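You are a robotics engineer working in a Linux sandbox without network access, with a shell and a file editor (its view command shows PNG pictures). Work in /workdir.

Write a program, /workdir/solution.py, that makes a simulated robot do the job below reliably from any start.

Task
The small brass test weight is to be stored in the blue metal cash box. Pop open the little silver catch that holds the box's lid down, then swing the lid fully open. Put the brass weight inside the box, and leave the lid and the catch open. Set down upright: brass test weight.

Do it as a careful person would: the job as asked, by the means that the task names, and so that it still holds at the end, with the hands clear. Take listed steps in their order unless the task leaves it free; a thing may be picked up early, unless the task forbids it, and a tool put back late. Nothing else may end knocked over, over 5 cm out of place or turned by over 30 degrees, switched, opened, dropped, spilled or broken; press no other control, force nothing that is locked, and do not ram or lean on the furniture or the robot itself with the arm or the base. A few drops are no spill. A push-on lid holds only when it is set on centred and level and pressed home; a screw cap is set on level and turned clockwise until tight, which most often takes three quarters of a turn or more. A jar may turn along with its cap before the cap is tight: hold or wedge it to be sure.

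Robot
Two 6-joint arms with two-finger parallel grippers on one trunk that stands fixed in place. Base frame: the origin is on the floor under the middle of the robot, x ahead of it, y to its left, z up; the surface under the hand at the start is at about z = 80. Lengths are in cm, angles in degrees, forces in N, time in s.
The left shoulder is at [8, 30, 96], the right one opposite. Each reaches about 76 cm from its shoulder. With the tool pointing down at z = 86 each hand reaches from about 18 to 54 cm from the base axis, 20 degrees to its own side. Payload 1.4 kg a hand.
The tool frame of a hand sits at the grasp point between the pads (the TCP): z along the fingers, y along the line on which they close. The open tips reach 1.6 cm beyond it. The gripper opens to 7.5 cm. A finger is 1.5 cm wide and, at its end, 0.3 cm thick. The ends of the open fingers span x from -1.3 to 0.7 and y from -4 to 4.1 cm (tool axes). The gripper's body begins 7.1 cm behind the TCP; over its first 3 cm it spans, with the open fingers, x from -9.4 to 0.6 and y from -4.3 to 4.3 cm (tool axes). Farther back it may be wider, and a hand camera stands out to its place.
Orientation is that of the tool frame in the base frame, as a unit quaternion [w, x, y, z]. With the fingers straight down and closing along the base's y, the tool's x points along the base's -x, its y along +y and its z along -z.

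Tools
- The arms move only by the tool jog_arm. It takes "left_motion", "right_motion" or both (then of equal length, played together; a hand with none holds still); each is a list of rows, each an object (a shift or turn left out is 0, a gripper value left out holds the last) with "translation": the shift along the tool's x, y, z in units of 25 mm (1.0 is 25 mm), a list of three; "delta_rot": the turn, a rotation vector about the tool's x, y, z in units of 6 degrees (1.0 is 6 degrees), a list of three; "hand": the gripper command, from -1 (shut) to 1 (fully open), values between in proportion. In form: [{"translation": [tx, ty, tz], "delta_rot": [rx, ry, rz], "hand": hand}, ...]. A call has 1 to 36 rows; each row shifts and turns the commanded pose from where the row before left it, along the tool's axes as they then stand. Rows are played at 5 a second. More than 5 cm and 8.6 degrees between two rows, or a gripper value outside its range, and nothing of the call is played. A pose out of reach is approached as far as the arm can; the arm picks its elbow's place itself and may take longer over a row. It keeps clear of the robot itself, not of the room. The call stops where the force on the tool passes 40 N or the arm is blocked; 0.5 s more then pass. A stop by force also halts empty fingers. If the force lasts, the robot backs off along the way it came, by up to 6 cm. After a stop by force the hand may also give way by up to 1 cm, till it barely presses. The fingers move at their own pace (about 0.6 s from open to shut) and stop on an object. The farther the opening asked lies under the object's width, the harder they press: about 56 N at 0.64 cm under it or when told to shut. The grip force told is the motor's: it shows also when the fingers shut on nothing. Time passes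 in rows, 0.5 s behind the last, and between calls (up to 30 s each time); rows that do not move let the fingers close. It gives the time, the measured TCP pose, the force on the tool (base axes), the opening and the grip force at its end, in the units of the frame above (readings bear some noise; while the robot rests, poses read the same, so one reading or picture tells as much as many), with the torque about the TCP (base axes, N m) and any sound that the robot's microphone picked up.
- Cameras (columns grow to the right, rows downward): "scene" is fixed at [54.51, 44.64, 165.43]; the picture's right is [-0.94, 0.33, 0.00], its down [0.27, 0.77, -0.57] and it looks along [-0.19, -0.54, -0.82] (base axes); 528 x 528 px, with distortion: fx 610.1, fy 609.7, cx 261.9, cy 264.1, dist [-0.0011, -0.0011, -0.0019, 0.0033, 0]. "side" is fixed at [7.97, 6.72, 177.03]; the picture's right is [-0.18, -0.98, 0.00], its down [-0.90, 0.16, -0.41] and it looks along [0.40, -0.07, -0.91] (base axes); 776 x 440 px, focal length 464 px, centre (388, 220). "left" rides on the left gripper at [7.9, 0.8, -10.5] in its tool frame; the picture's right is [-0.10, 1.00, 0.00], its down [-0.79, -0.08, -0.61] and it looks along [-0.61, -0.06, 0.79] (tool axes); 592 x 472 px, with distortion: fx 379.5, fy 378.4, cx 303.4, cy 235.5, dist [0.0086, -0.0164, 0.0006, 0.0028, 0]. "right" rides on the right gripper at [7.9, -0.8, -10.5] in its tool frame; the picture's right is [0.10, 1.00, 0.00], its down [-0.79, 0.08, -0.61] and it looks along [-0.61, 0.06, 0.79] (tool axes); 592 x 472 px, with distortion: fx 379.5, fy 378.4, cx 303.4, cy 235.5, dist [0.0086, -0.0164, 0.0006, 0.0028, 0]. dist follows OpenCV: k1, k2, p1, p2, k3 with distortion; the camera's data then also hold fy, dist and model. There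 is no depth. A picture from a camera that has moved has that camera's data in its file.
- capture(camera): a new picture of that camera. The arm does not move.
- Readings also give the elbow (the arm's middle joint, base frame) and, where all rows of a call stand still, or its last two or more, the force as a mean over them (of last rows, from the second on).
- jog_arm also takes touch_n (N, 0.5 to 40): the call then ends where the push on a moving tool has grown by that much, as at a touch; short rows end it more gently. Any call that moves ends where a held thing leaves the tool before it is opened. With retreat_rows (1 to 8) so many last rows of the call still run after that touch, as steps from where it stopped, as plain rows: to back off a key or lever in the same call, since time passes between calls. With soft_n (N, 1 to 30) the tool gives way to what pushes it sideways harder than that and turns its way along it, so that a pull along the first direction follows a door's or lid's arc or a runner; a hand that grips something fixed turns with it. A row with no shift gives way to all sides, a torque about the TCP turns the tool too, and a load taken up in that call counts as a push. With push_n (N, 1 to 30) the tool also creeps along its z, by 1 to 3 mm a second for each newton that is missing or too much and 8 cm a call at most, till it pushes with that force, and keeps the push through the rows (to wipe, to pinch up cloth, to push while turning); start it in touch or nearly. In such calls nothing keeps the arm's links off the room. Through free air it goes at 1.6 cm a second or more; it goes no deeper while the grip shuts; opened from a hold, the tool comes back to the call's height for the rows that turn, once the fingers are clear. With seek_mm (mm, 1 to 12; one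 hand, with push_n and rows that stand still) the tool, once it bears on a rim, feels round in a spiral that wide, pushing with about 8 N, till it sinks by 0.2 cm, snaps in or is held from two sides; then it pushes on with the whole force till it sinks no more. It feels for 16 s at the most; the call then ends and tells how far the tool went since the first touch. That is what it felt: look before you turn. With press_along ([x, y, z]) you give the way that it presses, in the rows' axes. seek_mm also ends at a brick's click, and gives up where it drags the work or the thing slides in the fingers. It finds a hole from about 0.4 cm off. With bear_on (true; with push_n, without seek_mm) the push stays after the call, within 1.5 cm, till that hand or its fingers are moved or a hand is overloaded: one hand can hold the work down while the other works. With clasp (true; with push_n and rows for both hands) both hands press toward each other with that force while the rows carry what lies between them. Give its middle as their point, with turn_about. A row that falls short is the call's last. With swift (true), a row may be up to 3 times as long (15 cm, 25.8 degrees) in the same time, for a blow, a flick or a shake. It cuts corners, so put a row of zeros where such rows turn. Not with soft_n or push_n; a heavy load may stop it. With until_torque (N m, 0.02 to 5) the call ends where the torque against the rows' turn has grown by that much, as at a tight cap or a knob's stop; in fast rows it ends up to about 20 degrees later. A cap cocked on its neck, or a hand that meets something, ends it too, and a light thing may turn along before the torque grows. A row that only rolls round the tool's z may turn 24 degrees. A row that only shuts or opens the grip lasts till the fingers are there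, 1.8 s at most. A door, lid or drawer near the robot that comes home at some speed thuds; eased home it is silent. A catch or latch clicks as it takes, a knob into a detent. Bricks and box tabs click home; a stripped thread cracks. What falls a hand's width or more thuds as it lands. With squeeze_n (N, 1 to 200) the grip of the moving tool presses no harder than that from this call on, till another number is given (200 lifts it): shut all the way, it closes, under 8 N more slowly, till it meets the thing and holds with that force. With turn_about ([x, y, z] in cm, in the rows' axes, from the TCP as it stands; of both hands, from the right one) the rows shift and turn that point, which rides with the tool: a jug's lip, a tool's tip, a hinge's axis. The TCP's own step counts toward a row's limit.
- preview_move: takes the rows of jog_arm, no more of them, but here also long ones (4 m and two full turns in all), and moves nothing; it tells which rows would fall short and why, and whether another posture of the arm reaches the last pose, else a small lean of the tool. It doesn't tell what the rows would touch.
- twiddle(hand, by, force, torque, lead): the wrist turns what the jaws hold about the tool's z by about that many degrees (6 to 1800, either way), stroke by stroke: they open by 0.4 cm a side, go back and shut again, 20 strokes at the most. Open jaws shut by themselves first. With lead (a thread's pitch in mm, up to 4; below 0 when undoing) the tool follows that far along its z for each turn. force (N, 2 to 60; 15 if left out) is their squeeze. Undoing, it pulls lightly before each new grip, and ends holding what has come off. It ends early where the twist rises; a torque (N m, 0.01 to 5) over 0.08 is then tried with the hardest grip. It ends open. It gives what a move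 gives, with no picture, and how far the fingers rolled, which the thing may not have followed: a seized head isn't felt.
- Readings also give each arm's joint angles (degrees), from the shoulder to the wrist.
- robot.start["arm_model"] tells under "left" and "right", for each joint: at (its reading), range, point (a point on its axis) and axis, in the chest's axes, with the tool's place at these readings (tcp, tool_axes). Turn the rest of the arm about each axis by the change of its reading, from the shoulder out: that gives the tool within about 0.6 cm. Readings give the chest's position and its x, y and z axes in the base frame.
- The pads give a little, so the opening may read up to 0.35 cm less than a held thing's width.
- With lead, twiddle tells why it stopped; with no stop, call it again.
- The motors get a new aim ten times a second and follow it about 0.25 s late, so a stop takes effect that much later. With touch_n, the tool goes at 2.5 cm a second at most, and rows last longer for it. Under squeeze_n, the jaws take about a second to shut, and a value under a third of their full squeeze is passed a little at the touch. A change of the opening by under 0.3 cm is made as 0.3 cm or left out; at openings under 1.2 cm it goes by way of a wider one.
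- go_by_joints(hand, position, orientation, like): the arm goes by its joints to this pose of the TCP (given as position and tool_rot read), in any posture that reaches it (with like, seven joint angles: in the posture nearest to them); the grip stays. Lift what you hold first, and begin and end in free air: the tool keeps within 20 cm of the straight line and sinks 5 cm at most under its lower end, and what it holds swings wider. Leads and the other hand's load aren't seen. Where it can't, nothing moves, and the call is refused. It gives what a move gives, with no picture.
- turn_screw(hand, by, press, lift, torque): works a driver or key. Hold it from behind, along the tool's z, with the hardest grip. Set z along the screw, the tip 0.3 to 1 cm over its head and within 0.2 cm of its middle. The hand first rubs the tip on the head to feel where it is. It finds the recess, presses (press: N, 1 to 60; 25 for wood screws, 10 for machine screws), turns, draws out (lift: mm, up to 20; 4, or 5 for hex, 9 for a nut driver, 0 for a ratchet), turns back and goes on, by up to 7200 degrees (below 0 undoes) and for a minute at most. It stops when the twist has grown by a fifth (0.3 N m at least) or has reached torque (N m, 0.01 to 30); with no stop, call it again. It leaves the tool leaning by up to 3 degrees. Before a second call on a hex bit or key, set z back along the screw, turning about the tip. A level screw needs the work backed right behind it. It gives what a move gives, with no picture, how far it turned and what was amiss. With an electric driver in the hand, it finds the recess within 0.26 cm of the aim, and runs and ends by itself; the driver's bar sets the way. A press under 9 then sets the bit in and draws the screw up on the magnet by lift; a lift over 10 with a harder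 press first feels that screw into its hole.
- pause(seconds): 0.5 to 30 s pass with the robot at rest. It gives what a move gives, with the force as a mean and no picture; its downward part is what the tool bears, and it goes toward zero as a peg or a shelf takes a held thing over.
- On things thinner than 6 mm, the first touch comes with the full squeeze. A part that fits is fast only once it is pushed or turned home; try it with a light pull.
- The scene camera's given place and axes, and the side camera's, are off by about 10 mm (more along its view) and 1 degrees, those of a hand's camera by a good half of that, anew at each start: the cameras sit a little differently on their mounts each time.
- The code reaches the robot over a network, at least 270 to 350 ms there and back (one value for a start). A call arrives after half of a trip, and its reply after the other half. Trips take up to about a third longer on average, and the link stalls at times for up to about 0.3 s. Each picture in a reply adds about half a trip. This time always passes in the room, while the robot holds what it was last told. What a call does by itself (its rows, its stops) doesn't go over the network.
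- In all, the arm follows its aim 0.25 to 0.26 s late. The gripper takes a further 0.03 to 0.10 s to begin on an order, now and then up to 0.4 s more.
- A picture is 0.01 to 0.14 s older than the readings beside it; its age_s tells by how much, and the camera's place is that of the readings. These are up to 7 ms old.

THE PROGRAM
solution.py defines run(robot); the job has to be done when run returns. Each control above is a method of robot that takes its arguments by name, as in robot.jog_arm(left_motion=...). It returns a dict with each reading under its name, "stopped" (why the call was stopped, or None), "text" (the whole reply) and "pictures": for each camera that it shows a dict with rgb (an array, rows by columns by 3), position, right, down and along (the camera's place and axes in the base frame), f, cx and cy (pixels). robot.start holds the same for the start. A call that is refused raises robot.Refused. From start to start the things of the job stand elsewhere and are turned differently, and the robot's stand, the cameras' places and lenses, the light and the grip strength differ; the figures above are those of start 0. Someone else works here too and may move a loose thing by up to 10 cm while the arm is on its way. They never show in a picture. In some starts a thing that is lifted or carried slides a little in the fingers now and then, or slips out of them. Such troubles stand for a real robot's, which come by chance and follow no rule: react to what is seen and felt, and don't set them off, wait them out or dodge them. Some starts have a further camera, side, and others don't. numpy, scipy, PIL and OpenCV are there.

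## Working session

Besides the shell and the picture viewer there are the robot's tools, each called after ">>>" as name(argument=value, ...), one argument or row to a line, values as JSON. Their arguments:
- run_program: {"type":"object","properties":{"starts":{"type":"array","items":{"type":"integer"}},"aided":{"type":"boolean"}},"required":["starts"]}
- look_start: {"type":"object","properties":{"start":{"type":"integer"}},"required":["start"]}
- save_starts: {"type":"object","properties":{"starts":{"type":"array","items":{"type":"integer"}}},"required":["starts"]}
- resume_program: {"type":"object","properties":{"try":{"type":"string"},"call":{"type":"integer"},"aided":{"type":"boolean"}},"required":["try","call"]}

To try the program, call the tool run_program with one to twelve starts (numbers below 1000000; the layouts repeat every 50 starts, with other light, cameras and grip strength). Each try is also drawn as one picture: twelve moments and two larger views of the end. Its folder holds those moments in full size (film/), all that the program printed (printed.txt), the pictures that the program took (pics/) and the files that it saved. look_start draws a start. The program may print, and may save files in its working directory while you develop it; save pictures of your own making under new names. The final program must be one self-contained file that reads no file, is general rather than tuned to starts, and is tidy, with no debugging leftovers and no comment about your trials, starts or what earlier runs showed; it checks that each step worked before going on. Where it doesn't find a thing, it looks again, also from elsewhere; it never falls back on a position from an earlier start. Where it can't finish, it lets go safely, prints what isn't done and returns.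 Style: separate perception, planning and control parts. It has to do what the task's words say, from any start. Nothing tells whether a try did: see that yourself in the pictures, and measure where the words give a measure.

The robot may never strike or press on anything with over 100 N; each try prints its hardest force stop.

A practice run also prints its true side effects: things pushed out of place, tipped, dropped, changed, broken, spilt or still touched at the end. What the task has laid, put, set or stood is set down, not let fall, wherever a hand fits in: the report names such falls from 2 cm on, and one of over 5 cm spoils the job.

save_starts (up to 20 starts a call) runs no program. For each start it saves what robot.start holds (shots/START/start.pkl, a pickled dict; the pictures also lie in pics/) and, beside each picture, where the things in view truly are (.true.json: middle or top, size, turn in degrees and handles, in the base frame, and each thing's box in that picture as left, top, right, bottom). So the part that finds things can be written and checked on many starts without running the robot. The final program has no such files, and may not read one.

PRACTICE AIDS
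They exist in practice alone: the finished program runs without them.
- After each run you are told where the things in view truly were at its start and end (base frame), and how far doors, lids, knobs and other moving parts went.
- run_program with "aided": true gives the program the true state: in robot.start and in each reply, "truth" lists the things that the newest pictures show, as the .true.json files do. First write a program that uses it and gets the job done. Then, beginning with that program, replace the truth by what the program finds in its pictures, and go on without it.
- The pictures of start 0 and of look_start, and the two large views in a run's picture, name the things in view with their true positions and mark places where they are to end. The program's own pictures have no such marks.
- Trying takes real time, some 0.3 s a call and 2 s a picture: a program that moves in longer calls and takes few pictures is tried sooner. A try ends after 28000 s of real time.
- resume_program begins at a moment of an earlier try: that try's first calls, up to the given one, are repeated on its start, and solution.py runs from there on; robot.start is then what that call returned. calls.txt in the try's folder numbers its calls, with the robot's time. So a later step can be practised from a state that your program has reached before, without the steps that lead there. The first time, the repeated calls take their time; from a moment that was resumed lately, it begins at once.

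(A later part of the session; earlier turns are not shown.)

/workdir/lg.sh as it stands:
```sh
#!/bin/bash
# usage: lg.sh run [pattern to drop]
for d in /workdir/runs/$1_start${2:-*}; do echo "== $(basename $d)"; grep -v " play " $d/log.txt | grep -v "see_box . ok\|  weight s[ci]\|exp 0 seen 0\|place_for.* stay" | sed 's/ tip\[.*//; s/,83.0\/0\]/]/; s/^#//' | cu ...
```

>>> run_program(
  starts=[51,55,58,61,63,67,69,75],
  aided=true,
)

```text
start 51: the program ran to its end; ended at 371 s after 199 calls; force stops 0; side effects: none; picture: runs/026_start51/film.png
truly, at the start (base frame, cm): float box catch middle [49.6, -10.5, 85.5], turned to 0.0 degrees (shut 0.0, open 80.0); float box lid middle [54.2, -3.0, 87.9], turned to -0.0 degrees (shut 0.0, open 105.0); brass test weight middle [49.0, 27.2, 83.0], turned -154.0 degrees; scale power switch middle [68.8, 35.8, 85.8], turned to -9.0 degrees (shut 9.0, open -9.0); print key middle [66.5, 43.0, 85.8], slid to -0.0 (shut 0.0, open 0.4); label printer middle [69.6, 27.1, 83.6], turned -90.0 degrees; float box middle [54.1, -2.7, 83.7], turned -28.0 degrees; onion key middle [66.5, 49.4, 85.8], slid to -0.0 (shut 0.0, open 0.4); tare key middle [70.9, 44.0, 85.8], slid to -0.0 (shut 0.0, open 0.4); label roll lid middle [74.5, 27.1, 87.6], turned to -0.0 degrees (shut 0.0, open 105.0); lime key middle [66.5, 54.0, 85.8], slid to -0.0 (shut 0.0, open 0.4); chilli key middle [70.9, 49.4, 85.8], slid to -0.0 (shut 0.0, open 0.4); avocado key middle [66.5, 58.6, 85.8], slid to -0.0 (shut 0.0, open 0.4); cucumber key middle [70.9, 54.0, 85.8], slid to -0.0 (shut 0.0, open 0.4); bruised tomato middle [75.5, 9.8, 83.0], turned -90.0 degrees; tomato key middle [70.9, 58.6, 85.8], slid to -0.0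 (shut 0.0, open 0.4)
truly, at the end (base frame, cm): float box catch middle [52.1, -10.6, 84.7], turned to 80.0 degrees (shut 0.0, open 80.0); float box lid middle [58.8, 7.4, 95.8], turned to 105.0 degrees (shut 0.0, open 105.0); brass test weight middle [51.9, -1.6, 83.3], turned 155.0 degrees; float box top [55.5, -2.3, 80.3], turned -18.0 degrees; print key middle [66.5, 43.0, 85.8], slid to -0.0 (shut 0.0, open 0.4); onion key middle [66.5, 49.4, 85.8], slid to -0.0 (shut 0.0, open 0.4); lime key middle [66.5, 54.0, 85.8], slid to -0.0 (shut 0.0, open 0.4); scale power switch middle [68.8, 35.8, 85.8], turned to -9.0 degrees (shut 9.0, open -9.0); avocado key middle [66.5, 58.6, 85.8], slid to -0.0 (shut 0.0, open 0.4)
truly, parts that move: float box catch turns from 0 (shut) to 80 (open) degrees: 0 at the start, 0 to 80 on the way, 80 at the end; float box lid turns from 0 (shut) to 105 (open) degrees: -0 at the start, -0 to 105 on the way, 105 at the end; scale power switch turns from 9 (shut) to -9 (open) degrees: -9 at the start, -9 to -9 on the way, -9 at the end; print key slides from 0 (shut) to 4 (open) mm: -0 at the start, -0 to -0 on the way, -0 at the end; onion key slides from 0 (shut) to 4 (open) mm: -0 at the start, -0 to -0 on the way, -0 at the end; tare key slides from 0 (shut) to 4 (open) mm: -0 at the start, -0 to -0 on the way, -0 at the end; label roll lid turns from 0 (shut) to 105 (open) degrees: -0 at the start, -0 to -0 on the way, -0 at the end; lime key slides from 0 (shut) to 4 (open) mm: -0 at the start, -0 to -0 on the way, -0 at the end

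start 55: the program ran to its end; ended at 426 s after 199 calls; force stops 0; side effects: none; picture: runs/026_start55/film.png
truly, at the start (base frame, cm): float box catch middle [64.3, 4.8, 85.5], turned to 0.0 degrees (shut 0.0, open 80.0); float box lid middle [61.1, -3.3, 87.9], turned to -0.0 degrees (shut 0.0, open 105.0); brass test weight middle [65.7, 11.3, 83.0], turned -88.0 degrees; float box middle [61.2, -3.6, 83.7], turned 161.0 degrees
truly, at the end (base frame, cm): float box catch middle [63.5, 6.9, 84.7], turned to 80.0 degrees (shut 0.0, open 80.0); float box lid middle [58.8, -11.7, 95.8], turned to 105.0 degrees (shut 0.0, open 105.0); brass test weight middle [57.2, -2.1, 83.3], turned -36.0 degrees; float box top [61.0, -1.8, 80.3], turned 169.0 degrees
truly, parts that move: float box catch turns from 0 (shut) to 80 (open) degrees: 0 at the start, 0 to 80 on the way, 80 at the end; float box lid turns from 0 (shut) to 105 (open) degrees: -0 at the start, -0 to 105 on the way, 105 at the end; scale power switch turns from 9 (shut) to -9 (open) degrees: -9 at the start, -9 to -9 on the way, -9 at the end; print key slides from 0 (shut) to 4 (open) mm: -0 at the start, -0 to -0 on the way, -0 at the end; label roll lid turns from 0 (shut) to 105 (open) degrees: -0 at the start, -0 to -0 on the way, -0 at the end; tare key slides from 0 (shut) to 4 (open) mm: -0 at the start, -0 to -0 on the way, -0 at the end; onion key slides from 0 (shut) to 4 (open) mm: -0 at the start, -0 to -0 on the way, -0 at the end; chilli key slides from 0 (shut) to 4 (open) mm: -0 at the start, -0 to -0 on the way, -0 at the end

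start 58: the program ran to its end; ended at 495 s after 242 calls; force stops 0; side effects: none; picture: runs/026_start58/film.png
truly, at the start (base frame, cm): float box catch middle [62.1, -25.2, 85.5], turned to 0.0 degrees (shut 0.0, open 80.0); float box lid middle [55.1, -19.9, 87.9], turned to -0.0 degrees (shut 0.0, open 105.0); brass test weight middle [37.9, 5.9, 83.0], turned 79.0 degrees; float box middle [54.8, -19.9, 83.7], turned 56.0 degrees; print key middle [66.5, 33.0, 85.8], slid to -0.0 (shut 0.0, open 0.4); onion key middle [66.5, 39.4, 85.8], slid to -0.0 (shut 0.0, open 0.4); scale power switch middle [68.8, 25.8, 85.8], turned to -9.0 degrees (shut 9.0, open -9.0); tare key middle [70.9, 34.0, 85.8], slid to -0.0 (shut 0.0, open 0.4); avocado key middle [66.5, 48.6, 85.8], slid to -0.0 (shut 0.0, open 0.4); label printer middle [69.6, 17.1, 83.6], turned -90.0 degrees; label roll lid middle [74.5, 17.1, 87.6], turned to -0.0 degrees (shut 0.0, open 105.0); price scale middle [79.8, 37.0, 96.7], turned -90.0 degrees; platter of the price scale middle [83.7, 37.0, 87.6], turned -90.0 degrees
truly, at the end (base frame, cm): float box catch middle [60.5, -28.1, 84.7], turned to 80.0 degrees (shut 0.0, open 80.0); float box lid middle [46.5, -15.0, 95.8], turned to 105.0 degrees (shut 0.0, open 105.0); brass test weight middle [58.2, -17.8, 83.3], turned 88.0 degrees; float box top [54.1, -21.7, 80.3], turned 50.0 degrees; float box middle [54.1, -21.7, 83.7], turned 50.0 degrees; onion key middle [66.5, 39.4, 85.8], slid to -0.0 (shut 0.0, open 0.4); print key middle [66.5, 33.0, 85.8], slid to -0.0 (shut 0.0, open 0.4)
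truly, parts that move: float box catch turns from 0 (shut) to 80 (open) degrees: 0 at the start, 0 to 80 on the way, 80 at the end; float box lid turns from 0 (shut) to 105 (open) degrees: -0 at the start, -0 to 105 on the way, 105 at the end; print key slides from 0 (shut) to 4 (open) mm: -0 at the start, -0 to -0 on the way, -0 at the end; onion key slides from 0 (shut) to 4 (open) mm: -0 at the start, -0 to -0 on the way, -0 at the end; scale power switch turns from 9 (shut) to -9 (open) degrees: -9 at the start, -9 to -9 on the way, -9 at the end; tare key slides from 0 (shut) to 4 (open) mm: -0 at the start, -0 to -0 on the way, -0 at the end; avocado key slides from 0 (shut) to 4 (open) mm: -0 at the start, -0 to -0 on the way, -0 at the end; label roll lid turns from 0 (shut) to 105 (open) degrees: -0 at the start, -0 to -0 on the way, -0 at the end

start 61: the program ran to its end; ended at 494 s after 232 calls; force stops 0; side effects: none; picture: runs/026_start61/film.png
truly, at the start (base frame, cm): float box catch middle [55.4, 0.3, 85.5], turned to 0.0 degrees (shut 0.0, open 80.0); float box lid middle [58.4, -8.0, 87.9], turned to -0.0 degrees (shut 0.0, open 105.0); brass test weight middle [59.9, 8.8, 83.0], turned 131.0 degrees; float box middle [58.7, -8.1, 83.7], turned -157.0 degrees; print key middle [71.5, 38.0, 85.8], slid to -0.0 (shut 0.0, open 0.4); scale power switch middle [73.8, 30.8, 85.8], turned to -9.0 degrees (shut 9.0, open -9.0); onion key middle [71.5, 44.4, 85.8], slid to -0.0 (shut 0.0, open 0.4); label printer middle [74.6, 22.1, 83.6], turned -90.0 degrees; lime key middle [71.5, 49.0, 85.8], slid to -0.0 (shut 0.0, open 0.4); tare key middle [75.9, 39.0, 85.8], slid to -0.0 (shut 0.0, open 0.4); chilli key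 middle [75.9, 44.4, 85.8], slid to -0.0 (shut 0.0, open 0.4); avocado key middle [71.5, 53.6, 85.8], slid to -0.0 (shut 0.0, open 0.4); label roll lid middle [79.5, 22.1, 87.6], turned to -0.0 degrees (shut 0.0, open 105.0); cucumber key middle [75.9, 49.0, 85.8], slid to -0.0 (shut 0.0, open 0.4); tomato key middle [75.9, 53.6, 85.8], slid to -0.0 (shut 0.0, open 0.4)
truly, at the end (base frame, cm): float box catch middle [57.3, -0.6, 84.7], turned to 80.0 degrees (shut 0.0, open 80.0); float box lid middle [63.3, -18.8, 95.8], turned to 105.0 degrees (shut 0.0, open 105.0); brass test weight middle [67.5, -6.4, 83.3], turned 120.0 degrees; float box top [59.8, -9.2, 80.3], turned -159.0 degrees
truly, parts that move: float box catch turns from 0 (shut) to 80 (open) degrees: 0 at the start, 0 to 80 on the way, 80 at the end; float box lid turns from 0 (shut) to 105 (open) degrees: -0 at the start, -0 to 105 on the way, 105 at the end; print key slides from 0 (shut) to 4 (open) mm: -0 at the start, -0 to -0 on the way, -0 at the end; scale power switch turns from 9 (shut) to -9 (open) degrees: -9 at the start, -9 to -9 on the way, -9 at the end; onion key slides from 0 (shut) to 4 (open) mm: -0 at the start, -0 to -0 on the way, -0 at the end; lime key slides from 0 (shut) to 4 (open) mm: -0 at the start, -0 to -0 on the way, -0 at the end; tare key slides from 0 (shut) to 4 (open) mm: -0 at the start, -0 to -0 on the way, -0 at the end; chilli key slides from 0 (shut) to 4 (open) mm: -0 at the start, -0 to -0 on the way, -0 at the end

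start 63: the program ran to its end; ended at 452 s after 218 calls; force stops 0; side effects: none; picture: runs/026_start63/film.png
truly, at the start (base frame, cm): float box catch middle [46.4, -4.8, 85.5], turned to 0.0 degrees (shut 0.0, open 80.0); float box lid middle [45.1, 3.9, 87.9], turned to -0.0 degrees (shut 0.0, open 105.0); brass test weight middle [49.5, 38.3, 83.0], turned -173.0 degrees; float box middle [44.9, 4.1, 83.7], turned 11.0 degrees; print key middle [71.5, 43.0, 85.8], slid to -0.0 (shut 0.0, open 0.4); scale power switch middle [73.8, 35.8, 85.8], turned to -9.0 degrees (shut 9.0, open -9.0); label printer middle [74.6, 27.1, 83.6], turned -90.0 degrees; onion key middle [71.5, 49.4, 85.8], slid to -0.0 (shut 0.0, open 0.4); tare key middle [75.9, 44.0, 85.8], slid to -0.0 (shut 0.0, open 0.4); lime key middle [71.5, 54.0, 85.8], slid to -0.0 (shut 0.0, open 0.4); label roll lid middle [79.5, 27.1, 87.6], turned to -0.0 degrees (shut 0.0, open 105.0); chilli key middle [75.9, 49.4, 85.8], slid to -0.0 (shut 0.0, open 0.4); avocado key middle [71.5, 58.6, 85.8], slid to -0.0 (shut 0.0, open 0.4); cucumber key middle [75.9, 54.0, 85.8], slid to -0.0 (shut 0.0, open 0.4)
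truly, at the end (base frame, cm): float box catch middle [48.2, -3.6, 84.7], turned to 80.0 degrees (shut 0.0, open 80.0); float box lid middle [42.9, 14.9, 95.8], turned to 105.0 degrees (shut 0.0, open 105.0); brass test weight middle [42.6, 2.7, 83.3], turned -107.0 degrees; float box top [46.0, 5.2, 80.3], turned 19.0 degrees
truly, parts that move: float box catch turns from 0 (shut) to 80 (open) degrees: 0 at the start, 0 to 80 on the way, 80 at the end; float box lid turns from 0 (shut) to 105 (open) degrees: -0 at the start, -0 to 105 on the way, 105 at the end; print key slides from 0 (shut) to 4 (open) mm: -0 at the start, -0 to -0 on the way, -0 at the end; scale power switch turns from 9 (shut) to -9 (open) degrees: -9 at the start, -9 to -9 on the way, -9 at the end; onion key slides from 0 (shut) to 4 (open) mm: -0 at the start, -0 to -0 on the way, -0 at the end; tare key slides from 0 (shut) to 4 (open) mm: -0 at the start, -0 to -0 on the way, -0 at the end; lime key slides from 0 (shut) to 4 (open) mm: -0 at the start, -0 to -0 on the way, -0 at the end; label roll lid turns from 0 (shut) to 105 (open) degrees: -0 at the start, -0 to -0 on the way, -0 at the end

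start 67: the program ran to its end; ended at 380 s after 196 calls; force stops 0; side effects: none; picture: runs/026_start67/film.png
truly, at the start (base frame, cm): float box catch middle [51.2, -7.5, 85.5], turned to 0.0 degrees (shut 0.0, open 80.0); float box lid middle [58.2, -12.7, 87.9], turned to -0.0 degrees (shut 0.0, open 105.0); brass test weight middle [51.9, 12.2, 83.0], turned -94.0 degrees; float box middle [58.5, -12.7, 83.7], turned -124.0 degrees; print key middle [76.5, 33.0, 85.8], slid to -0.0 (shut 0.0, open 0.4); onion key middle [76.5, 39.4, 85.8], slid to -0.0 (shut 0.0, open 0.4); lime key middle [76.5, 44.0, 85.8], slid to -0.0 (shut 0.0, open 0.4); scale power switch middle [78.8, 25.8, 85.8], turned to -9.0 degrees (shut 9.0, open -9.0); avocado key middle [76.5, 48.6, 85.8], slid to -0.0 (shut 0.0, open 0.4); tare key middle [80.9, 34.0, 85.8], slid to -0.0 (shut 0.0, open 0.4); label printer middle [79.6, 17.1, 83.6], turned -90.0 degrees; chilli key middle [80.9, 39.4, 85.8], slid to -0.0 (shut 0.0, open 0.4); cucumber key middle [80.9, 44.0, 85.8], slid to -0.0 (shut 0.0, open 0.4)
truly, at the end (base frame, cm): float box catch middle [53.2, -5.8, 84.7], turned to 80.0 degrees (shut 0.0, open 80.0); float box lid middle [69.1, -16.6, 95.8], turned to 105.0 degrees (shut 0.0, open 105.0); brass test weight middle [55.4, -12.2, 83.3], turned 174.0 degrees; float box top [60.5, -11.1, 80.3], turned -121.0 degrees
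truly, parts that move: float box catch turns from 0 (shut) to 80 (open) degrees: 0 at the start, 0 to 80 on the way, 80 at the end; float box lid turns from 0 (shut) to 105 (open) degrees: -0 at the start, -0 to 105 on the way, 105 at the end; print key slides from 0 (shut) to 4 (open) mm: -0 at the start, -0 to -0 on the way, -0 at the end; onion key slides from 0 (shut) to 4 (open) mm: -0 at the start, -0 to -0 on the way, -0 at the end; lime key slides from 0 (shut) to 4 (open) mm: -0 at the start, -0 to -0 on the way, -0 at the end; scale power switch turns from 9 (shut) to -9 (open) degrees: -9 at the start, -9 to -9 on the way, -9 at the end; avocado key slides from 0 (shut) to 4 (open) mm: -0 at the start, -0 to -0 on the way, -0 at the end; tare key slides from 0 (shut) to 4 (open) mm: -0 at the start, -0 to -0 on the way, -0 at the end

start 69: the program ran to its end; ended at 1415 s after 538 calls; force stops 1, the hardest at 42 N; side effects: cash box was pushed out of place; picture: runs/026_start69/film.png
truly, at the start (base frame, cm): float box catch middle [65.0, -3.7, 85.5], turned to 0.0 degrees (shut 0.0, open 80.0); float box lid middle [58.0, -9.0, 87.9], turned to -0.0 degrees (shut 0.0, open 105.0); brass test weight middle [44.0, 22.3, 83.0], turned -143.0 degrees; float box middle [58.0, -9.3, 83.7], turned 130.0 degrees; print key middle [71.5, 43.0, 85.8], slid to -0.0 (shut 0.0, open 0.4); scale power switch middle [73.8, 35.8, 85.8], turned to -9.0 degrees (shut 9.0, open -9.0); label printer middle [74.6, 27.1, 83.6], turned -90.0 degrees; onion key middle [71.5, 49.4, 85.8], slid to -0.0 (shut 0.0, open 0.4); tare key middle [75.9, 44.0, 85.8], slid to -0.0 (shut 0.0, open 0.4); label roll lid middle [79.5, 27.1, 87.6],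 turned to -0.0 degrees (shut 0.0, open 105.0); lime key middle [71.5, 54.0, 85.8], slid to -0.0 (shut 0.0, open 0.4); chilli key middle [75.9, 49.4, 85.8], slid to -0.0 (shut 0.0, open 0.4); avocado key middle [71.5, 58.6, 85.8], slid to -0.0 (shut 0.0, open 0.4); cucumber key middle [75.9, 54.0, 85.8], slid to -0.0 (shut 0.0, open 0.4)
truly, at the end (base frame, cm): float box catch middle [67.7, -3.7, 84.7], turned to 80.0 degrees (shut 0.0, open 80.0); float box lid middle [60.0, -21.2, 95.8], turned to 105.0 degrees (shut 0.0, open 105.0); brass test weight middle [44.0, 22.3, 83.0], turned -143.0 degrees; float box top [63.9, -11.8, 80.3], turned 159.0 degrees
truly, parts that move: float box catch turns from 0 (shut) to 80 (open) degrees: 0 at the start, 0 to 80 on the way, 80 at the end; float box lid turns from 0 (shut) to 105 (open) degrees: -0 at the start, -0 to 105 on the way, 105 at the end; print key slides from 0 (shut) to 4 (open) mm: -0 at the start, -0 to -0 on the way, -0 at the end; scale power switch turns from 9 (shut) to -9 (open) degrees: -9 at the start, -9 to -9 on the way, -9 at the end; onion key slides from 0 (shut) to 4 (open) mm: -0 at the start, -0 to -0 on the way, -0 at the end; tare key slides from 0 (shut) to 4 (open) mm: -0 at the start, -0 to 0.5 on the way, -0 at the end; label roll lid turns from 0 (shut) to 105 (open) degrees: -0 at the start, -0 to -0 on the way, -0 at the end; lime key slides from 0 (shut) to 4 (open) mm: -0 at the start, -0 to -0 on the way, -0 at the end

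start 75: the program ran to its end; ended at 1013 s after 319 calls; force stops 0; side effects: none; picture: runs/026_start75/film.png
truly, at the start (base frame, cm): float box catch middle [66.2, -18.5, 85.5], turned to 0.0 degrees (shut 0.0, open 80.0); float box lid middle [57.8, -16.0, 87.9], turned to -0.0 degrees (shut 0.0, open 105.0); brass test weight middle [43.6, 22.1, 83.0], turned 93.0 degrees; float box middle [57.5, -16.1, 83.7], turned 76.0 degrees; print key middle [71.5, 28.0, 85.8], slid to -0.0 (shut 0.0, open 0.4); onion key middle [71.5, 34.4, 85.8], slid to -0.0 (shut 0.0, open 0.4); lime key middle [71.5, 39.0, 85.8], slid to -0.0 (shut 0.0, open 0.4); scale power switch middle [73.8, 20.8, 85.8], turned to -9.0 degrees (shut 9.0, open -9.0); tare key middle [75.9, 29.0, 85.8], slid to -0.0 (shut 0.0, open 0.4); chilli key middle [75.9, 34.4, 85.8], slid to -0.0 (shut 0.0, open 0.4); label printer middle [74.6, 12.1, 83.6], turned -90.0 degrees; label roll lid middle [79.5, 12.1, 87.6], turned to -0.0 degrees (shut 0.0, open 105.0)
truly, at the end (base frame, cm): float box catch middle [65.8, -19.3, 84.7], turned to 76.8 degrees (shut 0.0, open 80.0); float box lid middle [48.3, -11.3, 95.8], turned to 105.0 degrees (shut 0.0, open 105.0); brass test weight middle [43.6, 22.1, 83.0], turned 93.0 degrees; float box top [57.7, -15.2, 80.3], turned 68.0 degrees; float box middle [57.7, -15.2, 83.7], turned 68.0 degrees
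truly, parts that move: float box catch turns from 0 (shut) to 80 (open) degrees: 0 at the start, 0 to 76.8 on the way, 76.8 at the end; float box lid turns from 0 (shut) to 105 (open) degrees: -0 at the start, -0 to 105 on the way, 105 at the end; print key slides from 0 (shut) to 4 (open) mm: -0 at the start, -0 to -0 on the way, -0 at the end; onion key slides from 0 (shut) to 4 (open) mm: -0 at the start, -0 to -0 on the way, -0 at the end; lime key slides from 0 (shut) to 4 (open) mm: -0 at the start, -0 to -0 on the way, -0 at the end; scale power switch turns from 9 (shut) to -9 (open) degrees: -9 at the start, -9 to -9 on the way, -9 at the end; tare key slides from 0 (shut) to 4 (open) mm: -0 at the start, -0 to -0 on the way, -0 at the end; chilli key slides from 0 (shut) to 4 (open) mm: -0 at the start, -0 to -0 on the way, -0 at the end
```

```bash
cd /workdir; ./lg.sh 026 69 | head -70; ./lg.sh 026 75 | head -50
```

```text
== 026_start69
13 find_box True [ 64.41 -12.99 132.3 ] lid0.0 edge50.4 home[0.0,-0] T[c0.0 l-0.0 b58.0,-9.3,130.0 w44.0,22.3]
16 place_for_catch ([1.8, 3.6], 45) left
19 see_box l BAD s0.23 c0.29 d0.55 sur3.5 box[ 64.41 -12.99 132.3 ] lid0.0
21 see_box l BAD s0.31 c0.24 d0.53 sur1.7 box[ 64.41 -12.99 132.3 ] lid0.0
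29 PRINT A step failed: the fingers have missed their hold on the box. T[c2.2 l-0.0 b58.0,-9.3,130.0 w44.0,22.3]
33 find_box True [ 58.    -9.24 130.04] lid0.0 edge50.4 home[7.4,2] T[c2.2 l-0.0 b58.0,-9.3,130.0 w44.0,22.3]
36 find_box True [ 57.94  -9.37 130.13] lid0.0 edge50.4 home[7.4,2] T[c2.2 l-0.0 b58.0,-9.3,130.0 w44.0,22.3]
38 place_for_catch ([-5.3, 1.0], 47) left
41 see_box l BAD s0.46 c0.21 d0.39 sur1.6 box[ 57.94  -9.37 130.13] lid0.0
43 PRINT A step failed: the box has moved. T[c2.2 l-0.0 b58.0,-9.3,130.0 w44.0,22.3]
47 find_box True [ 58.    -9.58 130.19] lid0.0 edge50.4 home[7.4,2] T[c2.2 l-0.0 b58.0,-9.3,130.0 w44.0,22.3]
50 find_box True [ 57.99  -9.61 130.16] lid0.0 edge50.4 home[7.4,2] T[c2.2 l-0.0 b58.0,-9.3,130.0 w44.0,22.3]
52 place_for_catch ([-5.3, 1.0], 47) left
55 see_box l BAD s0.31 c0.27 d0.42 sur1.5 box[ 57.99  -9.61 130.16] lid0.0
57 see_box l BAD s0.54 c0.35 d0.48 sur1.4 box[ 57.99  -9.61 130.16] lid0.0
75 swing left w0.8 legs1 -0.1 T[c2.2 l-0.0 b61.3,-13.6,177.0 w44.0,22.3]
77 see_box l BAD s0.39 c0.42 d0.35 sur2.4 box[ 60.64 -14.3  177.36] lid0.0
77 PRINT A step failed: the box is not as expected. T[c2.2 l-0.0 b61.3,-13.6,177.0 w44.0,22.3]
81 find_box True [ 61.29 -13.88 176.72] lid0.0 edge50.4 home[3.3,-44] T[c2.2 l-0.0 b61.3,-13.6,177.0 w44.0,22.3]
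84 find_box True [ 61.28 -13.88 176.74] lid0.0 edge50.4 home[3.3,-44] T[c2.2 l-0.0 b61.3,-13.6,177.0 w44.0,22.3]
89 see_box l BAD s0.33 c0.35 d0.26 sur2.6 box[ 61.28 -13.88 176.74] lid0.0
89 PRINT A step failed: the box is not as expected. T[c2.2 l-0.0 b61.3,-13.6,177.0 w44.0,22.3]
93 find_box True [ 61.27 -13.89 176.74] lid0.0 edge50.4 home[3.3,-44] T[c2.2 l-0.0 b61.3,-13.6,177.0 w44.0,22.3]
96 find_box True [ 61.27 -13.89 176.76] lid0.0 edge50.4 home[3.3,-44] T[c2.2 l-0.0 b61.3,-13.6,177.0 w44.0,22.3]
101 see_box l BAD s0.30 c0.32 d0.27 sur5.0 box[ 61.27 -13.89 176.76] lid0.0
101 PRINT A step failed: the box is not as expected. T[c2.2 l-0.0 b61.3,-13.6,177.0 w44.0,22.3]
105 find_box True [ 61.26 -13.89 176.75] lid0.0 edge50.4 home[3.3,-44] T[c2.2 l-0.0 b61.3,-13.6,177.0 w44.0,22.3]
108 find_box True [ 61.26 -13.89 176.75] lid0.0 edge50.4 home[3.3,-44] T[c2.2 l-0.0 b61.3,-13.6,177.0 w44.0,22.3]
113 see_box l BAD s0.33 c0.37 d0.41 sur3.5 box[ 61.26 -13.89 176.75] lid0.0
113 PRINT A step failed: the box is not as expected. T[c2.2 l-0.0 b61.3,-13.6,177.0 w44.0,22.3]
117 find_box True [ 61.26 -13.89 176.76] lid0.0 edge50.4 home[3.3,-44] T[c2.2 l-0.0 b61.3,-13.6,177.0 w44.0,22.3]
120 find_box True [ 61.26 -13.89 176.76] lid0.0 edge50.4 home[3.3,-44] T[c2.2 l-0.0 b61.3,-13.6,177.0 w44.0,22.3]
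125 see_box l BAD s0.35 c0.40 d0.33 sur3.3 box[ 61.26 -13.89 176.76] lid0.0
125 PRINT A step failed: the box is not as expected. T[c2.2 l-0.0 b61.3,-13.6,177.0 w44.0,22.3]
129 find_box True [ 61.26 -13.89 176.78] lid0.0 edge50.4 home[3.3,-44] T[c2.2 l-0.0 b61.3,-13.6,177.0 w44.0,22.3]
132 find_box True [ 61.27 -13.9  176.77] lid0.0 edge50.4 home[3.3,-44] T[c2.2 l-0.0 b61.3,-13.6,177.0 w44.0,22.3]
137 see_box l BAD s0.34 c0.34 d0.30 sur2.8 box[ 61.27 -13.9  176.77] lid0.0
137 PRINT A step failed: the box is not as expected. T[c2.2 l-0.0 b61.3,-13.6,177.0 w44.0,22.3]
141 find_box True [ 61.27 -13.9  176.76] lid0.0 edge50.4 home[3.3,-44] T[c2.2 l-0.0 b61.3,-13.6,177.0 w44.0,22.3]
144 find_box True [ 61.28 -13.9  176.78] lid0.0 edge50.4 home[3.3,-44] T[c2.2 l-0.0 b61.3,-13.6,177.0 w44.0,22.3]
149 see_box l BAD s0.43 c0.51 d0.40 sur5.1 box[ 61.28 -13.9  176.78] lid0.0
149 PRINT A step failed: the box is not as expected. T[c2.2 l-0.0 b61.3,-13.6,177.0 w44.0,22.3]
153 find_box True [ 61.28 -13.9  176.78] lid0.0 edge50.4 home[3.3,-44] T[c2.2 l-0.0 b61.3,-13.6,177.0 w44.0,22.3]
156 find_box True [ 61.29 -13.9  176.78] lid0.0 edge50.4 home[3.3,-44] T[c2.2 l-0.0 b61.3,-13.6,177.0 w44.0,22.3]
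161 read_catch exp 0 seen 8 (5.9) asp2.0 -> 8 T[c2.2 l-0.0 b61.3,-13.6,177.0 w44.0,22.3]
163 see_box l BAD s0.40 c0.33 d0.31 sur1.2 box[ 60.19 -15.69 175.26] lid0.0
165 see_box l BAD s0.39 c0.34 d0.42 sur2.1 box[ 60.19 -15.69 175.26] lid0.0
186 see_box l BAD s0.48 c0.40 d0.60 sur2.5 box[ 60.19 -15.69 175.26] lid0.0
186 PRINT A step failed: the box is not as expected. T[c0.0 l-0.0 b61.5,-13.7,177.0 w44.0,22.3]
190 find_box True [ 61.44 -14.15 176.36] lid0.0 edge50.4 home[3.2,-44] T[c0.0 l-0.0 b61.5,-13.7,177.0 w44.0,22.3]
193 find_box True [ 61.44 -14.15 176.38] lid0.0 edge50.4 home[3.2,-44] T[c0.0 l-0.0 b61.5,-13.7,177.0 w44.0,22.3]
198 read_catch exp 8 seen 0 (9.9) asp2.0 -> 0 T[c0.0 l-0.0 b61.5,-13.7,177.0 w44.0,22.3]
225 read_catch exp 40 seen 18 (11.2) asp2.0 -> 22 T[c18.2 l-0.0 b61.5,-13.7,177.0 w44.0,22.3]
225 push_catch left -2.4 37-40
248 read_catch exp 48 seen 34 (13.2) asp2.0 -> 36 T[c36.5 l-0.0 b61.5,-13.7,177.0 w44.0,22.3]
248 push_catch left -0.8 40-40
278 read_catch exp 80 seen 68 (14.6) asp2.0 -> 68 T[c66.6 l-0.0 b61.8,-13.8,176.0 w44.0,22.3]
278 push_catch left -1.3 80-80
305 read_catch exp 80 seen 80 (14.3) asp2.0 -> 80 T[c80.0 l-0.0 b61.8,-13.8,176.0 w44.0,22.3]
305 push_catch left -0.7 80-80
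305 place_for_lid ([-2.3, 0.0], -23) left
325 swing right w0.8 legs1 -0.1 T[c80.0 l-0.0 b64.0,-13.3,153.0 w44.0,22.3]
330 find_box True [ 63.96 -13.54 153.13] lid0.0 edge50.4 home[1.3,-21] T[c80.0 l-0.0 b64.0,-13.3,153.0 w44.0,22.3]
332 drag_box home[1.3,-21] T[c80.0 l-0.0 b64.0,-13.3,153.0 w44.0,22.3]
359 swing left w0.8 legs1 -0.1 T[c80.0 l105.0 b63.3,-13.7,151.0 w44.0,22.3]
361 open_lid 105.0 home[3.0,-20] T[c80.0 l105.0 b63.3,-13.7,151.0 w44.0,22.3]
FAKE HOME 1 home[5.0,10]
364 find_box True [ 63.21 -13.91 151.45] lid105.0 edge50.4 home[5.3,11] T[c80.0 l105.0 b63.3,-13.7,151.0 w44.0,22.3]
389 swing right w0.0 legs1 -0.2 T[c80.0 l105.0 b63.9,-11.8,159.0 w44.0,22.3]
== 026_start75
13 find_box True [91.96 23.3   0.78] lid0.0 edge63.5 home[0.0,0] T[c0.0 l-0.0 b57.5,-16.1,76.0 w43.6,22.1]
19 see_box l BAD s0.45 c0.34 d0.55 sur1.5 box[91.96 23.3   0.78] lid0.0
19 PRINT A step failed: the box is not as expected. T[c0.0 l-0.0 b57.5,-16.1,76.0 w43.6,22.1]
23 find_box True [ 56.38 -16.22  76.36] lid0.0 edge63.5 home[0.0,-0] T[c0.0 l-0.0 b57.5,-16.1,76.0 w43.6,22.1]
26 find_box True [ 56.52 -16.25  76.42] lid0.0 edge63.5 home[0.1,-0] T[c0.0 l-0.0 b57.5,-16.1,76.0 w43.6,22.1]
28 place_for_catch ([-0.8, -0.7], -20) right
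53 swing right w0.0 legs1 -1.6 T[c0.0 l-0.0 b59.1,-17.0,70.0 w43.6,22.1]
58 find_box True [ 58.56 -16.92  70.19] lid0.0 edge63.5 home[2.3,6] T[c0.0 l-0.0 b59.1,-17.0,70.0 w43.6,22.1]
60 drag_box home[2.3,6] T[c0.0 l-0.0 b59.1,-17.0,70.0 w43.6,22.1]
60 place_for_catch ([-0.6, 2.1], -14) right
79 swing right w5.0 legs1 -1.2 T[c0.0 l-0.0 b57.4,-18.1,62.0 w43.6,22.1]
84 find_box True [ 56.81 -18.05  61.8 ] lid0.0 edge63.5 home[1.9,15] T[c0.0 l-0.0 b57.4,-18.1,62.0 w43.6,22.1]
86 drag_box home[1.9,15] T[c0.0 l-0.0 b57.4,-18.1,62.0 w43.6,22.1]
111 read_catch exp 48 seen 44 (12.3) asp1.5 -> 44 T[c44.4 l-0.0 b57.6,-17.9,63.0 w43.6,22.1]
111 push_catch right -1.4 40-40
143 read_catch exp 64 seen 78 (8.1) asp1.6 -> 78 T[c76.7 l-0.0 b57.6,-17.9,63.0 w43.6,22.1]
143 push_catch right -3.9 69-75
174 swing right w5.0 legs1 -1.4 T[c76.8 l105.0 b56.8,-17.3,65.0 w43.6,22.1]
176 open_lid 105.0 home[1.2,12] T[c76.8 l105.0 b56.8,-17.3,65.0 w43.6,22.1]
FAKE HOME 1 home[5.0,10]
179 find_box True [ 56.25 -17.    65.08] lid105.0 edge63.5 home[5.1,9] T[c76.8 l105.0 b56.8,-17.3,65.0 w43.6,22.1]
200 swing right w0.0 legs1 -0.1 T[c76.8 l105.0 b57.7,-15.2,68.0 w43.6,22.1]
205 find_box True [ 57.15 -14.97  68.56] lid105.0 edge63.5 home[3.1,6] T[c76.8 l105.0 b57.7,-15.2,68.0 w43.6,22.1]
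207 drag_box home[3.1,6] T[c76.8 l105.0 b57.7,-15.2,68.0 w43.6,22.1]
207 PRINT A step failed: there is no way to move the weight. T[c76.8 l105.0 b57.7,-15.2,68.0 w43.6,22.1]
209 find_box True [ 57.16 -14.97  68.55] lid105.0 edge63.5 home[3.1,6] T[c76.8 l105.0 b57.7,-15.2,68.0 w43.6,22.1]
211 open_lid 105.0 home[3.1,6] T[c76.8 l105.0 b57.7,-15.2,68.0 w43.6,22.1]
213 find_box True [ 57.18 -14.97  68.52] lid105.0 edge63.5 home[3.1,6] T[c76.8 l105.0 b57.7,-15.2,68.0 w43.6,22.1]
215 PRINT A step failed: there is no way to move the weight. T[c76.8 l105.0 b57.7,-15.2,68.0 w43.6,22.1]
217 find_box True [ 57.18 -14.96  68.54] lid105.0 edge63.5 home[3.1,6] T[c76.8 l105.0 b57.7,-15.2,68.0 w43.6,22.1]
219 open_lid 105.0 home[3.1,6] T[c76.8 l105.0 b57.7,-15.2,68.0 w43.6,22.1]
221 find_box True [ 57.19 -14.96  68.52] lid105.0 edge63.5 home[3.1,6] T[c76.8 l105.0 b57.7,-15.2,68.0 w43.6,22.1]
223 PRINT A step failed: there is no way to move the weight. T[c76.8 l105.0 b57.7,-15.2,68.0 w43.6,22.1]
225 find_box True [ 57.19 -14.95  68.51] lid105.0 edge63.5 home[3.1,6] T[c76.8 l105.0 b57.7,-15.2,68.0 w43.6,22.1]
227 open_lid 105.0 home[3.1,6] T[c76.8 l105.0 b57.7,-15.2,68.0 w43.6,22.1]
229 find_box True [ 57.2  -14.95  68.51] lid105.0 edge63.5 home[3.0,6] T[c76.8 l105.0 b57.7,-15.2,68.0 w43.6,22.1]
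231 PRINT A step failed: there is no way to move the weight. T[c76.8 l105.0 b57.7,-15.2,68.0 w43.6,22.1]
233 find_box True [ 57.21 -14.94  68.51] lid105.0 edge63.5 home[3.0,6] T[c76.8 l105.0 b57.7,-15.2,68.0 w43.6,22.1]
235 open_lid 105.0 home[3.0,6] T[c76.8 l105.0 b57.7,-15.2,68.0 w43.6,22.1]
237 find_box True [ 57.21 -14.94  68.5 ] lid105.0 edge63.5 home[3.0,6] T[c76.8 l105.0 b57.7,-15.2,68.0 w43.6,22.1]
239 PRINT A step failed: there is no way to move the weight. T[c76.8 l105.0 b57.7,-15.2,68.0 w43.6,22.1]
241 find_box True [ 57.22 -14.94  68.49] lid105.0 edge63.5 home[3.0,6] T[c76.8 l105.0 b57.7,-15.2,68.0 w43.6,22.1]
243 open_lid 105.0 home[3.0,6] T[c76.8 l105.0 b57.7,-15.2,68.0 w43.6,22.1]
245 find_box True [ 57.22 -14.93  68.5 ] lid105.0 edge63.5 home[3.0,6] T[c76.8 l105.0 b57.7,-15.2,68.0 w43.6,22.1]
247 PRINT A step failed: there is no way to move the weight. T[c76.8 l105.0 b57.7,-15.2,68.0 w43.6,22.1]
249 find_box True [ 57.23 -14.93  68.5 ] lid105.0 edge63.5 home[3.0,6] T[c76.8 l105.0 b57.7,-15.2,68.0 w43.6,22.1]
251 open_lid 105.0 home[3.0,6] T[c76.8 l105.0 b57.7,-15.2,68.0 w43.6,22.1]
253 find_box True [ 57.23 -14.92  68.5 ] lid105.0 edge63.5 home[3.0,6] T[c76.8 l105.0 b57.7,-15.2,68.0 w43.6,22.1]
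255 PRINT A step failed: there is no way to move the weight. T[c76.8 l105.0 b57.7,-15.2,68.0 w43.6,22.1]
```

```bash
cd /workdir; for s in 51 55 58 61 63 67; do ./lg.sh 026 $s | grep "^==\|find_box\|FAKE\|swing\|drag_box\|PRINT\|BAD" | cut -c1-140; done
```

```text
== 026_start51
13 find_box True [ 55.36  -2.28 -26.44] lid0.0 edge41.1 home[0.0,0] T[c0.0 l-0.0 b54.1,-2.7,-28.0 w49.0,27.2]
99 swing right w0.0 legs2 -0.4 T[c80.0 l105.0 b54.3,-2.4,-29.0 w49.0,27.2]
FAKE HOME 2 home[0.0,32]
104 find_box True [ 54.8   -2.3  -28.26] lid105.0 edge41.1 home[0.5,33] T[c80.0 l105.0 b54.3,-2.4,-29.0 w49.0,27.2]
125 swing right w0.0 legs1 -1.6 T[c80.0 l105.0 b55.6,-1.2,-22.0 w49.0,27.2]
130 find_box True [ 56.18  -1.07 -21.35] lid105.0 edge41.1 home[1.5,26] T[c80.0 l105.0 b55.6,-1.2,-22.0 w49.0,27.2]
132 drag_box home[1.5,26] T[c80.0 l105.0 b55.6,-1.2,-22.0 w49.0,27.2]
152 swing right w0.0 legs1 -1.5 T[c80.0 l105.0 b55.5,-2.3,-18.0 w49.0,27.2]
157 find_box True [ 56.11  -2.17 -17.19] lid105.0 edge41.1 home[0.8,22] T[c80.0 l105.0 b55.5,-2.3,-18.0 w49.0,27.2]
159 drag_box home[0.8,22] T[c80.0 l105.0 b55.5,-2.3,-18.0 w49.0,27.2]
199 find_box True [ 55.96  -2.42 -17.11] lid105.0 edge41.1 home[0.8,22] T[c80.0 l105.0 b55.5,-2.3,-18.0 w51.9,-1.6,83.3/0]
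199 PRINT The weight stands in the open box. T[c80.0 l105.0 b55.5,-2.3,-18.0 w51.9,-1.6,83.3/0]
== 026_start55
13 find_box True [ 61.51  -3.59 161.75] lid0.0 edge50.0 home[0.0,-0] T[c0.0 l-0.0 b61.2,-3.6,161.0 w65.7,11.3]
93 swing left w0.8 legs1 -0.1 T[c79.6 l105.0 b60.6,-3.7,162.0 w65.7,11.3]
FAKE HOME 1 home[5.0,10]
98 find_box True [ 59.89  -3.58 161.52] lid105.0 edge50.0 home[5.0,10] T[c79.6 l105.0 b60.6,-3.7,162.0 w65.7,11.3]
124 swing right w0.0 legs1 -0.1 T[c79.6 l105.0 b61.0,-1.8,169.0 w65.7,11.3]
129 find_box True [ 60.43  -1.58 168.74] lid105.0 edge50.0 home[3.2,3] T[c79.6 l105.0 b61.0,-1.8,169.0 w65.7,11.3]
131 drag_box home[3.2,3] T[c79.6 l105.0 b61.0,-1.8,169.0 w65.7,11.3]
145 PRINT A step failed: the left arm was stopped: stopped in row 1 (left hand): the held thing left the tool; the commanded pose is now the
149 find_box True [ 60.45  -1.6  168.65] lid105.0 edge50.0 home[3.2,3] T[c80.0 l105.0 b61.0,-1.8,169.0 w63.7,11.9]
152 find_box True [ 60.47  -1.6  168.61] lid105.0 edge50.0 home[3.2,3] T[c80.0 l105.0 b61.0,-1.8,169.0 w63.7,11.9]
156 find_box True [ 60.49  -1.59 168.6 ] lid105.0 edge50.0 home[3.2,3] T[c80.0 l105.0 b61.0,-1.8,169.0 w63.7,11.9]
199 find_box True [ 60.46  -1.74 168.64] lid105.0 edge50.0 home[3.6,3] T[c80.0 l105.0 b61.0,-1.8,169.0 w57.2,-2.1,83.3/0]
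199 PRINT The weight stands in the open box. T[c80.0 l105.0 b61.0,-1.8,169.0 w57.2,-2.1,83.3/0]
== 026_start58
13 find_box False [0. 0. 0.] lid0.0 edge0.0 home[0.0,0] T[c0.0 l-0.0 b54.8,-19.9,56.0 w37.9,5.9]
15 find_box False [0. 0. 0.] lid0.0 edge0.0 home[0.0,0] T[c0.0 l-0.0 b54.8,-19.9,56.0 w37.9,5.9]
17 find_box False [0. 0. 0.] lid0.0 edge0.0 home[0.0,0] T[c0.0 l-0.0 b54.8,-19.9,56.0 w37.9,5.9]
21 find_box True [ 55.46 -19.96  56.29] lid0.0 edge42.1 home[0.0,0] T[c0.0 l-0.0 b54.8,-19.9,56.0 w37.9,5.9]
118 swing right w5.0 legs1 -1.0 T[c80.0 l97.8 b53.5,-19.2,58.0 w37.9,5.9]
138 swing right w0.0 legs1 -0.1 T[c80.0 l105.0 b53.5,-19.2,58.0 w37.9,5.9]
FAKE HOME 3 home[5.0,-15]
143 find_box True [ 52.84 -19.3   57.44] lid105.0 edge42.1 home[5.2,-15] T[c80.0 l105.0 b53.5,-19.2,58.0 w37.9,5.9]
150 see_box r BAD s0.39 c0.33 d0.55 sur0.3 box[ 54.17 -19.04  57.3 ] lid105.0
165 swing right w0.0 legs1 -0.2 T[c80.0 l105.0 b55.1,-20.4,53.0 w37.9,5.9]
170 find_box True [ 55.78 -20.15  52.49] lid105.0 edge42.1 home[4.1,-10] T[c80.0 l105.0 b55.1,-20.4,53.0 w37.9,5.9]
172 drag_box home[4.1,-10] T[c80.0 l105.0 b55.1,-20.4,53.0 w37.9,5.9]
191 swing right w0.0 legs1 -0.4 T[c80.0 l105.0 b54.1,-21.7,50.0 w37.9,5.9]
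196 find_box True [ 54.76 -21.56  49.38] lid105.0 edge42.1 home[2.5,-7] T[c80.0 l105.0 b54.1,-21.7,50.0 w37.9,5.9]
198 drag_box home[2.5,-7] T[c80.0 l105.0 b54.1,-21.7,50.0 w37.9,5.9]
242 find_box True [ 54.76 -21.57  49.38] lid105.0 edge42.1 home[2.5,-7] T[c80.0 l105.0 b54.1,-21.7,50.0 w58.2,-17.8,83.3/0]
242 PRINT The weight stands in the open box. T[c80.0 l105.0 b54.1,-21.7,50.0 w58.2,-17.8,83.3/0]
== 026_start61
13 find_box True [62.2  -8.85 18.63] lid0.0 edge48.3 home[0.0,0] T[c0.0 l-0.0 b58.7,-8.1,-157.0 w59.9,8.8]
19 see_box r BAD s0.90 c0.69 d0.09 sur2.0 box[ 62.2   -8.85 198.63] lid0.0
19 PRINT A step failed: the box is not as expected. T[c0.0 l-0.0 b58.7,-8.1,-157.0 w59.9,8.8]
23 find_box True [  58.72   -9.1  -157.44] lid0.0 edge48.3 home[3.5,-4] T[c0.0 l-0.0 b58.7,-8.1,-157.0 w59.9,8.8]
26 find_box True [  58.69   -9.11 -157.42] lid0.0 edge48.3 home[3.5,-4] T[c0.0 l-0.0 b58.7,-8.1,-157.0 w59.9,8.8]
100 swing left w5.0 legs1 -0.1 T[c80.0 l-0.0 b60.8,-9.0,-161.0 w59.9,8.8]
105 find_box True [  60.02   -9.82 -161.21] lid0.0 edge48.3 home[2.4,-0] T[c80.0 l-0.0 b60.8,-9.0,-161.0 w59.9,8.8]
107 drag_box home[2.4,-0] T[c80.0 l-0.0 b60.8,-9.0,-161.0 w59.9,8.8]
128 swing right w0.8 legs1 -0.1 T[c80.0 l105.0 b60.8,-9.0,-161.0 w59.9,8.8]
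FAKE HOME 0 home[5.0,-0]
133 find_box True [  60.33   -9.43 -161.04] lid105.0 edge48.3 home[4.8,1] T[c80.0 l105.0 b60.8,-9.0,-161.0 w59.9,8.8]
140 see_box l BAD s0.41 c0.30 d0.55 sur0.3 box[  60.38   -9.51 -161.06] lid105.0
155 swing left w0.0 legs1 -0.5 T[c80.0 l105.0 b60.1,-9.2,-160.0 w59.9,8.8]
160 find_box True [  59.69   -9.68 -159.68] lid105.0 edge48.3 home[4.2,-1] T[c80.0 l105.0 b60.1,-9.2,-160.0 w59.9,8.8]
162 drag_box home[4.2,-1] T[c80.0 l105.0 b60.1,-9.2,-160.0 w59.9,8.8]
167 see_box l BAD s0.39 c0.30 d0.55 sur0.3 box[  59.7    -9.69 -159.76] lid105.0
183 swing left w0.0 legs1 -0.2 T[c80.0 l105.0 b59.8,-9.2,-159.0 w59.9,8.8]
188 find_box True [  59.45   -9.71 -159.4 ] lid105.0 edge48.3 home[3.9,-1] T[c80.0 l105.0 b59.8,-9.2,-159.0 w59.9,8.8]
190 drag_box home[3.9,-1] T[c80.0 l105.0 b59.8,-9.2,-159.0 w59.9,8.8]
232 find_box True [  59.49   -9.71 -159.47] lid105.0 edge48.3 home[4.0,-1] T[c80.0 l105.0 b59.8,-9.2,-159.0 w67.5,-6.4,83.3/0]
232 PRINT The weight stands in the open box. T[c80.0 l105.0 b59.8,-9.2,-159.0 w67.5,-6.4,83.3/0]
== 026_start63
13 find_box True [46.09  3.09 10.53] lid0.0 edge32.8 home[0.0,-0] T[c0.0 l-0.0 b44.9,4.1,11.0 w49.5,38.3]
131 swing right w0.0 legs2 -0.5 T[c80.0 l105.0 b47.8,5.6,20.0 w49.5,38.3]
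FAKE HOME 0 home[5.0,0]
136 find_box True [47.77  5.51 20.01] lid105.0 edge32.8 home[5.0,-0] T[c80.0 l105.0 b47.8,5.6,20.0 w49.5,38.3]
141 PRINT A step failed: the box has moved. T[c80.0 l105.0 b47.8,5.6,20.0 w49.5,38.3]
145 find_box True [47.78  5.52 19.87] lid105.0 edge32.8 home[5.0,0] T[c80.0 l105.0 b47.8,5.6,20.0 w49.5,38.3]
148 find_box True [47.79  5.51 20.08] lid105.0 edge32.8 home[5.1,-0] T[c80.0 l105.0 b47.8,5.6,20.0 w49.5,38.3]
152 find_box True [47.8   5.49 20.11] lid105.0 edge32.8 home[5.1,-0] T[c80.0 l105.0 b47.8,5.6,20.0 w49.5,38.3]
157 see_box r BAD s0.46 c0.34 d0.59 sur0.6 box[47.8   5.49 20.11] lid105.0
172 swing right w0.0 legs1 -0.2 T[c80.0 l105.0 b46.0,5.2,19.0 w49.5,38.3]
177 find_box True [45.62  4.89 18.75] lid105.0 edge32.8 home[2.7,1] T[c80.0 l105.0 b46.0,5.2,19.0 w49.5,38.3]
179 drag_box home[2.7,1] T[c80.0 l105.0 b46.0,5.2,19.0 w49.5,38.3]
201 see_box l BAD s0.36 c0.30 d0.72 sur0.7 box[45.62  4.89 18.75] lid105.0
218 find_box True [45.63  4.89 18.72] lid105.0 edge32.8 home[2.7,1] T[c80.0 l105.0 b46.0,5.2,19.0 w42.6,2.7,83.3/0]
218 PRINT The weight stands in the open box. T[c80.0 l105.0 b46.0,5.2,19.0 w42.6,2.7,83.3/0]
== 026_start67
13 find_box True [ 64.88 -11.54 -32.82] lid0.0 edge50.5 home[0.0,-0] T[c0.0 l-0.0 b58.5,-12.7,-124.0 w51.9,12.2]
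19 see_box r BAD s0.31 c0.30 d0.46 sur2.9 box[ 64.88 -11.54 -32.82] lid0.0
19 PRINT A step failed: the box is not as expected. T[c0.0 l-0.0 b58.5,-12.7,-124.0 w51.9,12.2]
23 find_box True [  58.61  -11.31 -123.01] lid0.0 edge50.5 home[0.0,-0] T[c0.0 l-0.0 b58.5,-12.7,-124.0 w51.9,12.2]
26 find_box True [  58.56  -11.58 -123.07] lid0.0 edge50.5 home[0.3,0] T[c0.0 l-0.0 b58.5,-12.7,-124.0 w51.9,12.2]
118 swing right w0.0 legs2 -0.4 T[c80.0 l105.0 b59.2,-12.9,-124.0 w51.9,12.2]
FAKE HOME 1 home[5.0,10]
123 find_box True [  59.12  -12.11 -124.09] lid105.0 edge50.5 home[4.9,9] T[c80.0 l105.0 b59.2,-12.9,-124.0 w51.9,12.2]
145 swing right w0.0 legs1 -0.1 T[c80.0 l105.0 b60.5,-11.1,-121.0 w51.9,12.2]
150 find_box True [  60.55  -10.3  -121.17] lid105.0 edge50.5 home[2.6,6] T[c80.0 l105.0 b60.5,-11.1,-121.0 w51.9,12.2]
152 drag_box home[2.6,6] T[c80.0 l105.0 b60.5,-11.1,-121.0 w51.9,12.2]
196 find_box True [  60.59  -10.32 -121.26] lid105.0 edge50.5 home[2.6,7] T[c80.0 l105.0 b60.5,-11.1,-121.0 w55.4,-12.2,83.3/0]
196 PRINT The weight stands in the open box. T[c80.0 l105.0 b60.5,-11.1,-121.0 w55.4,-12.2,83.3/0]
```

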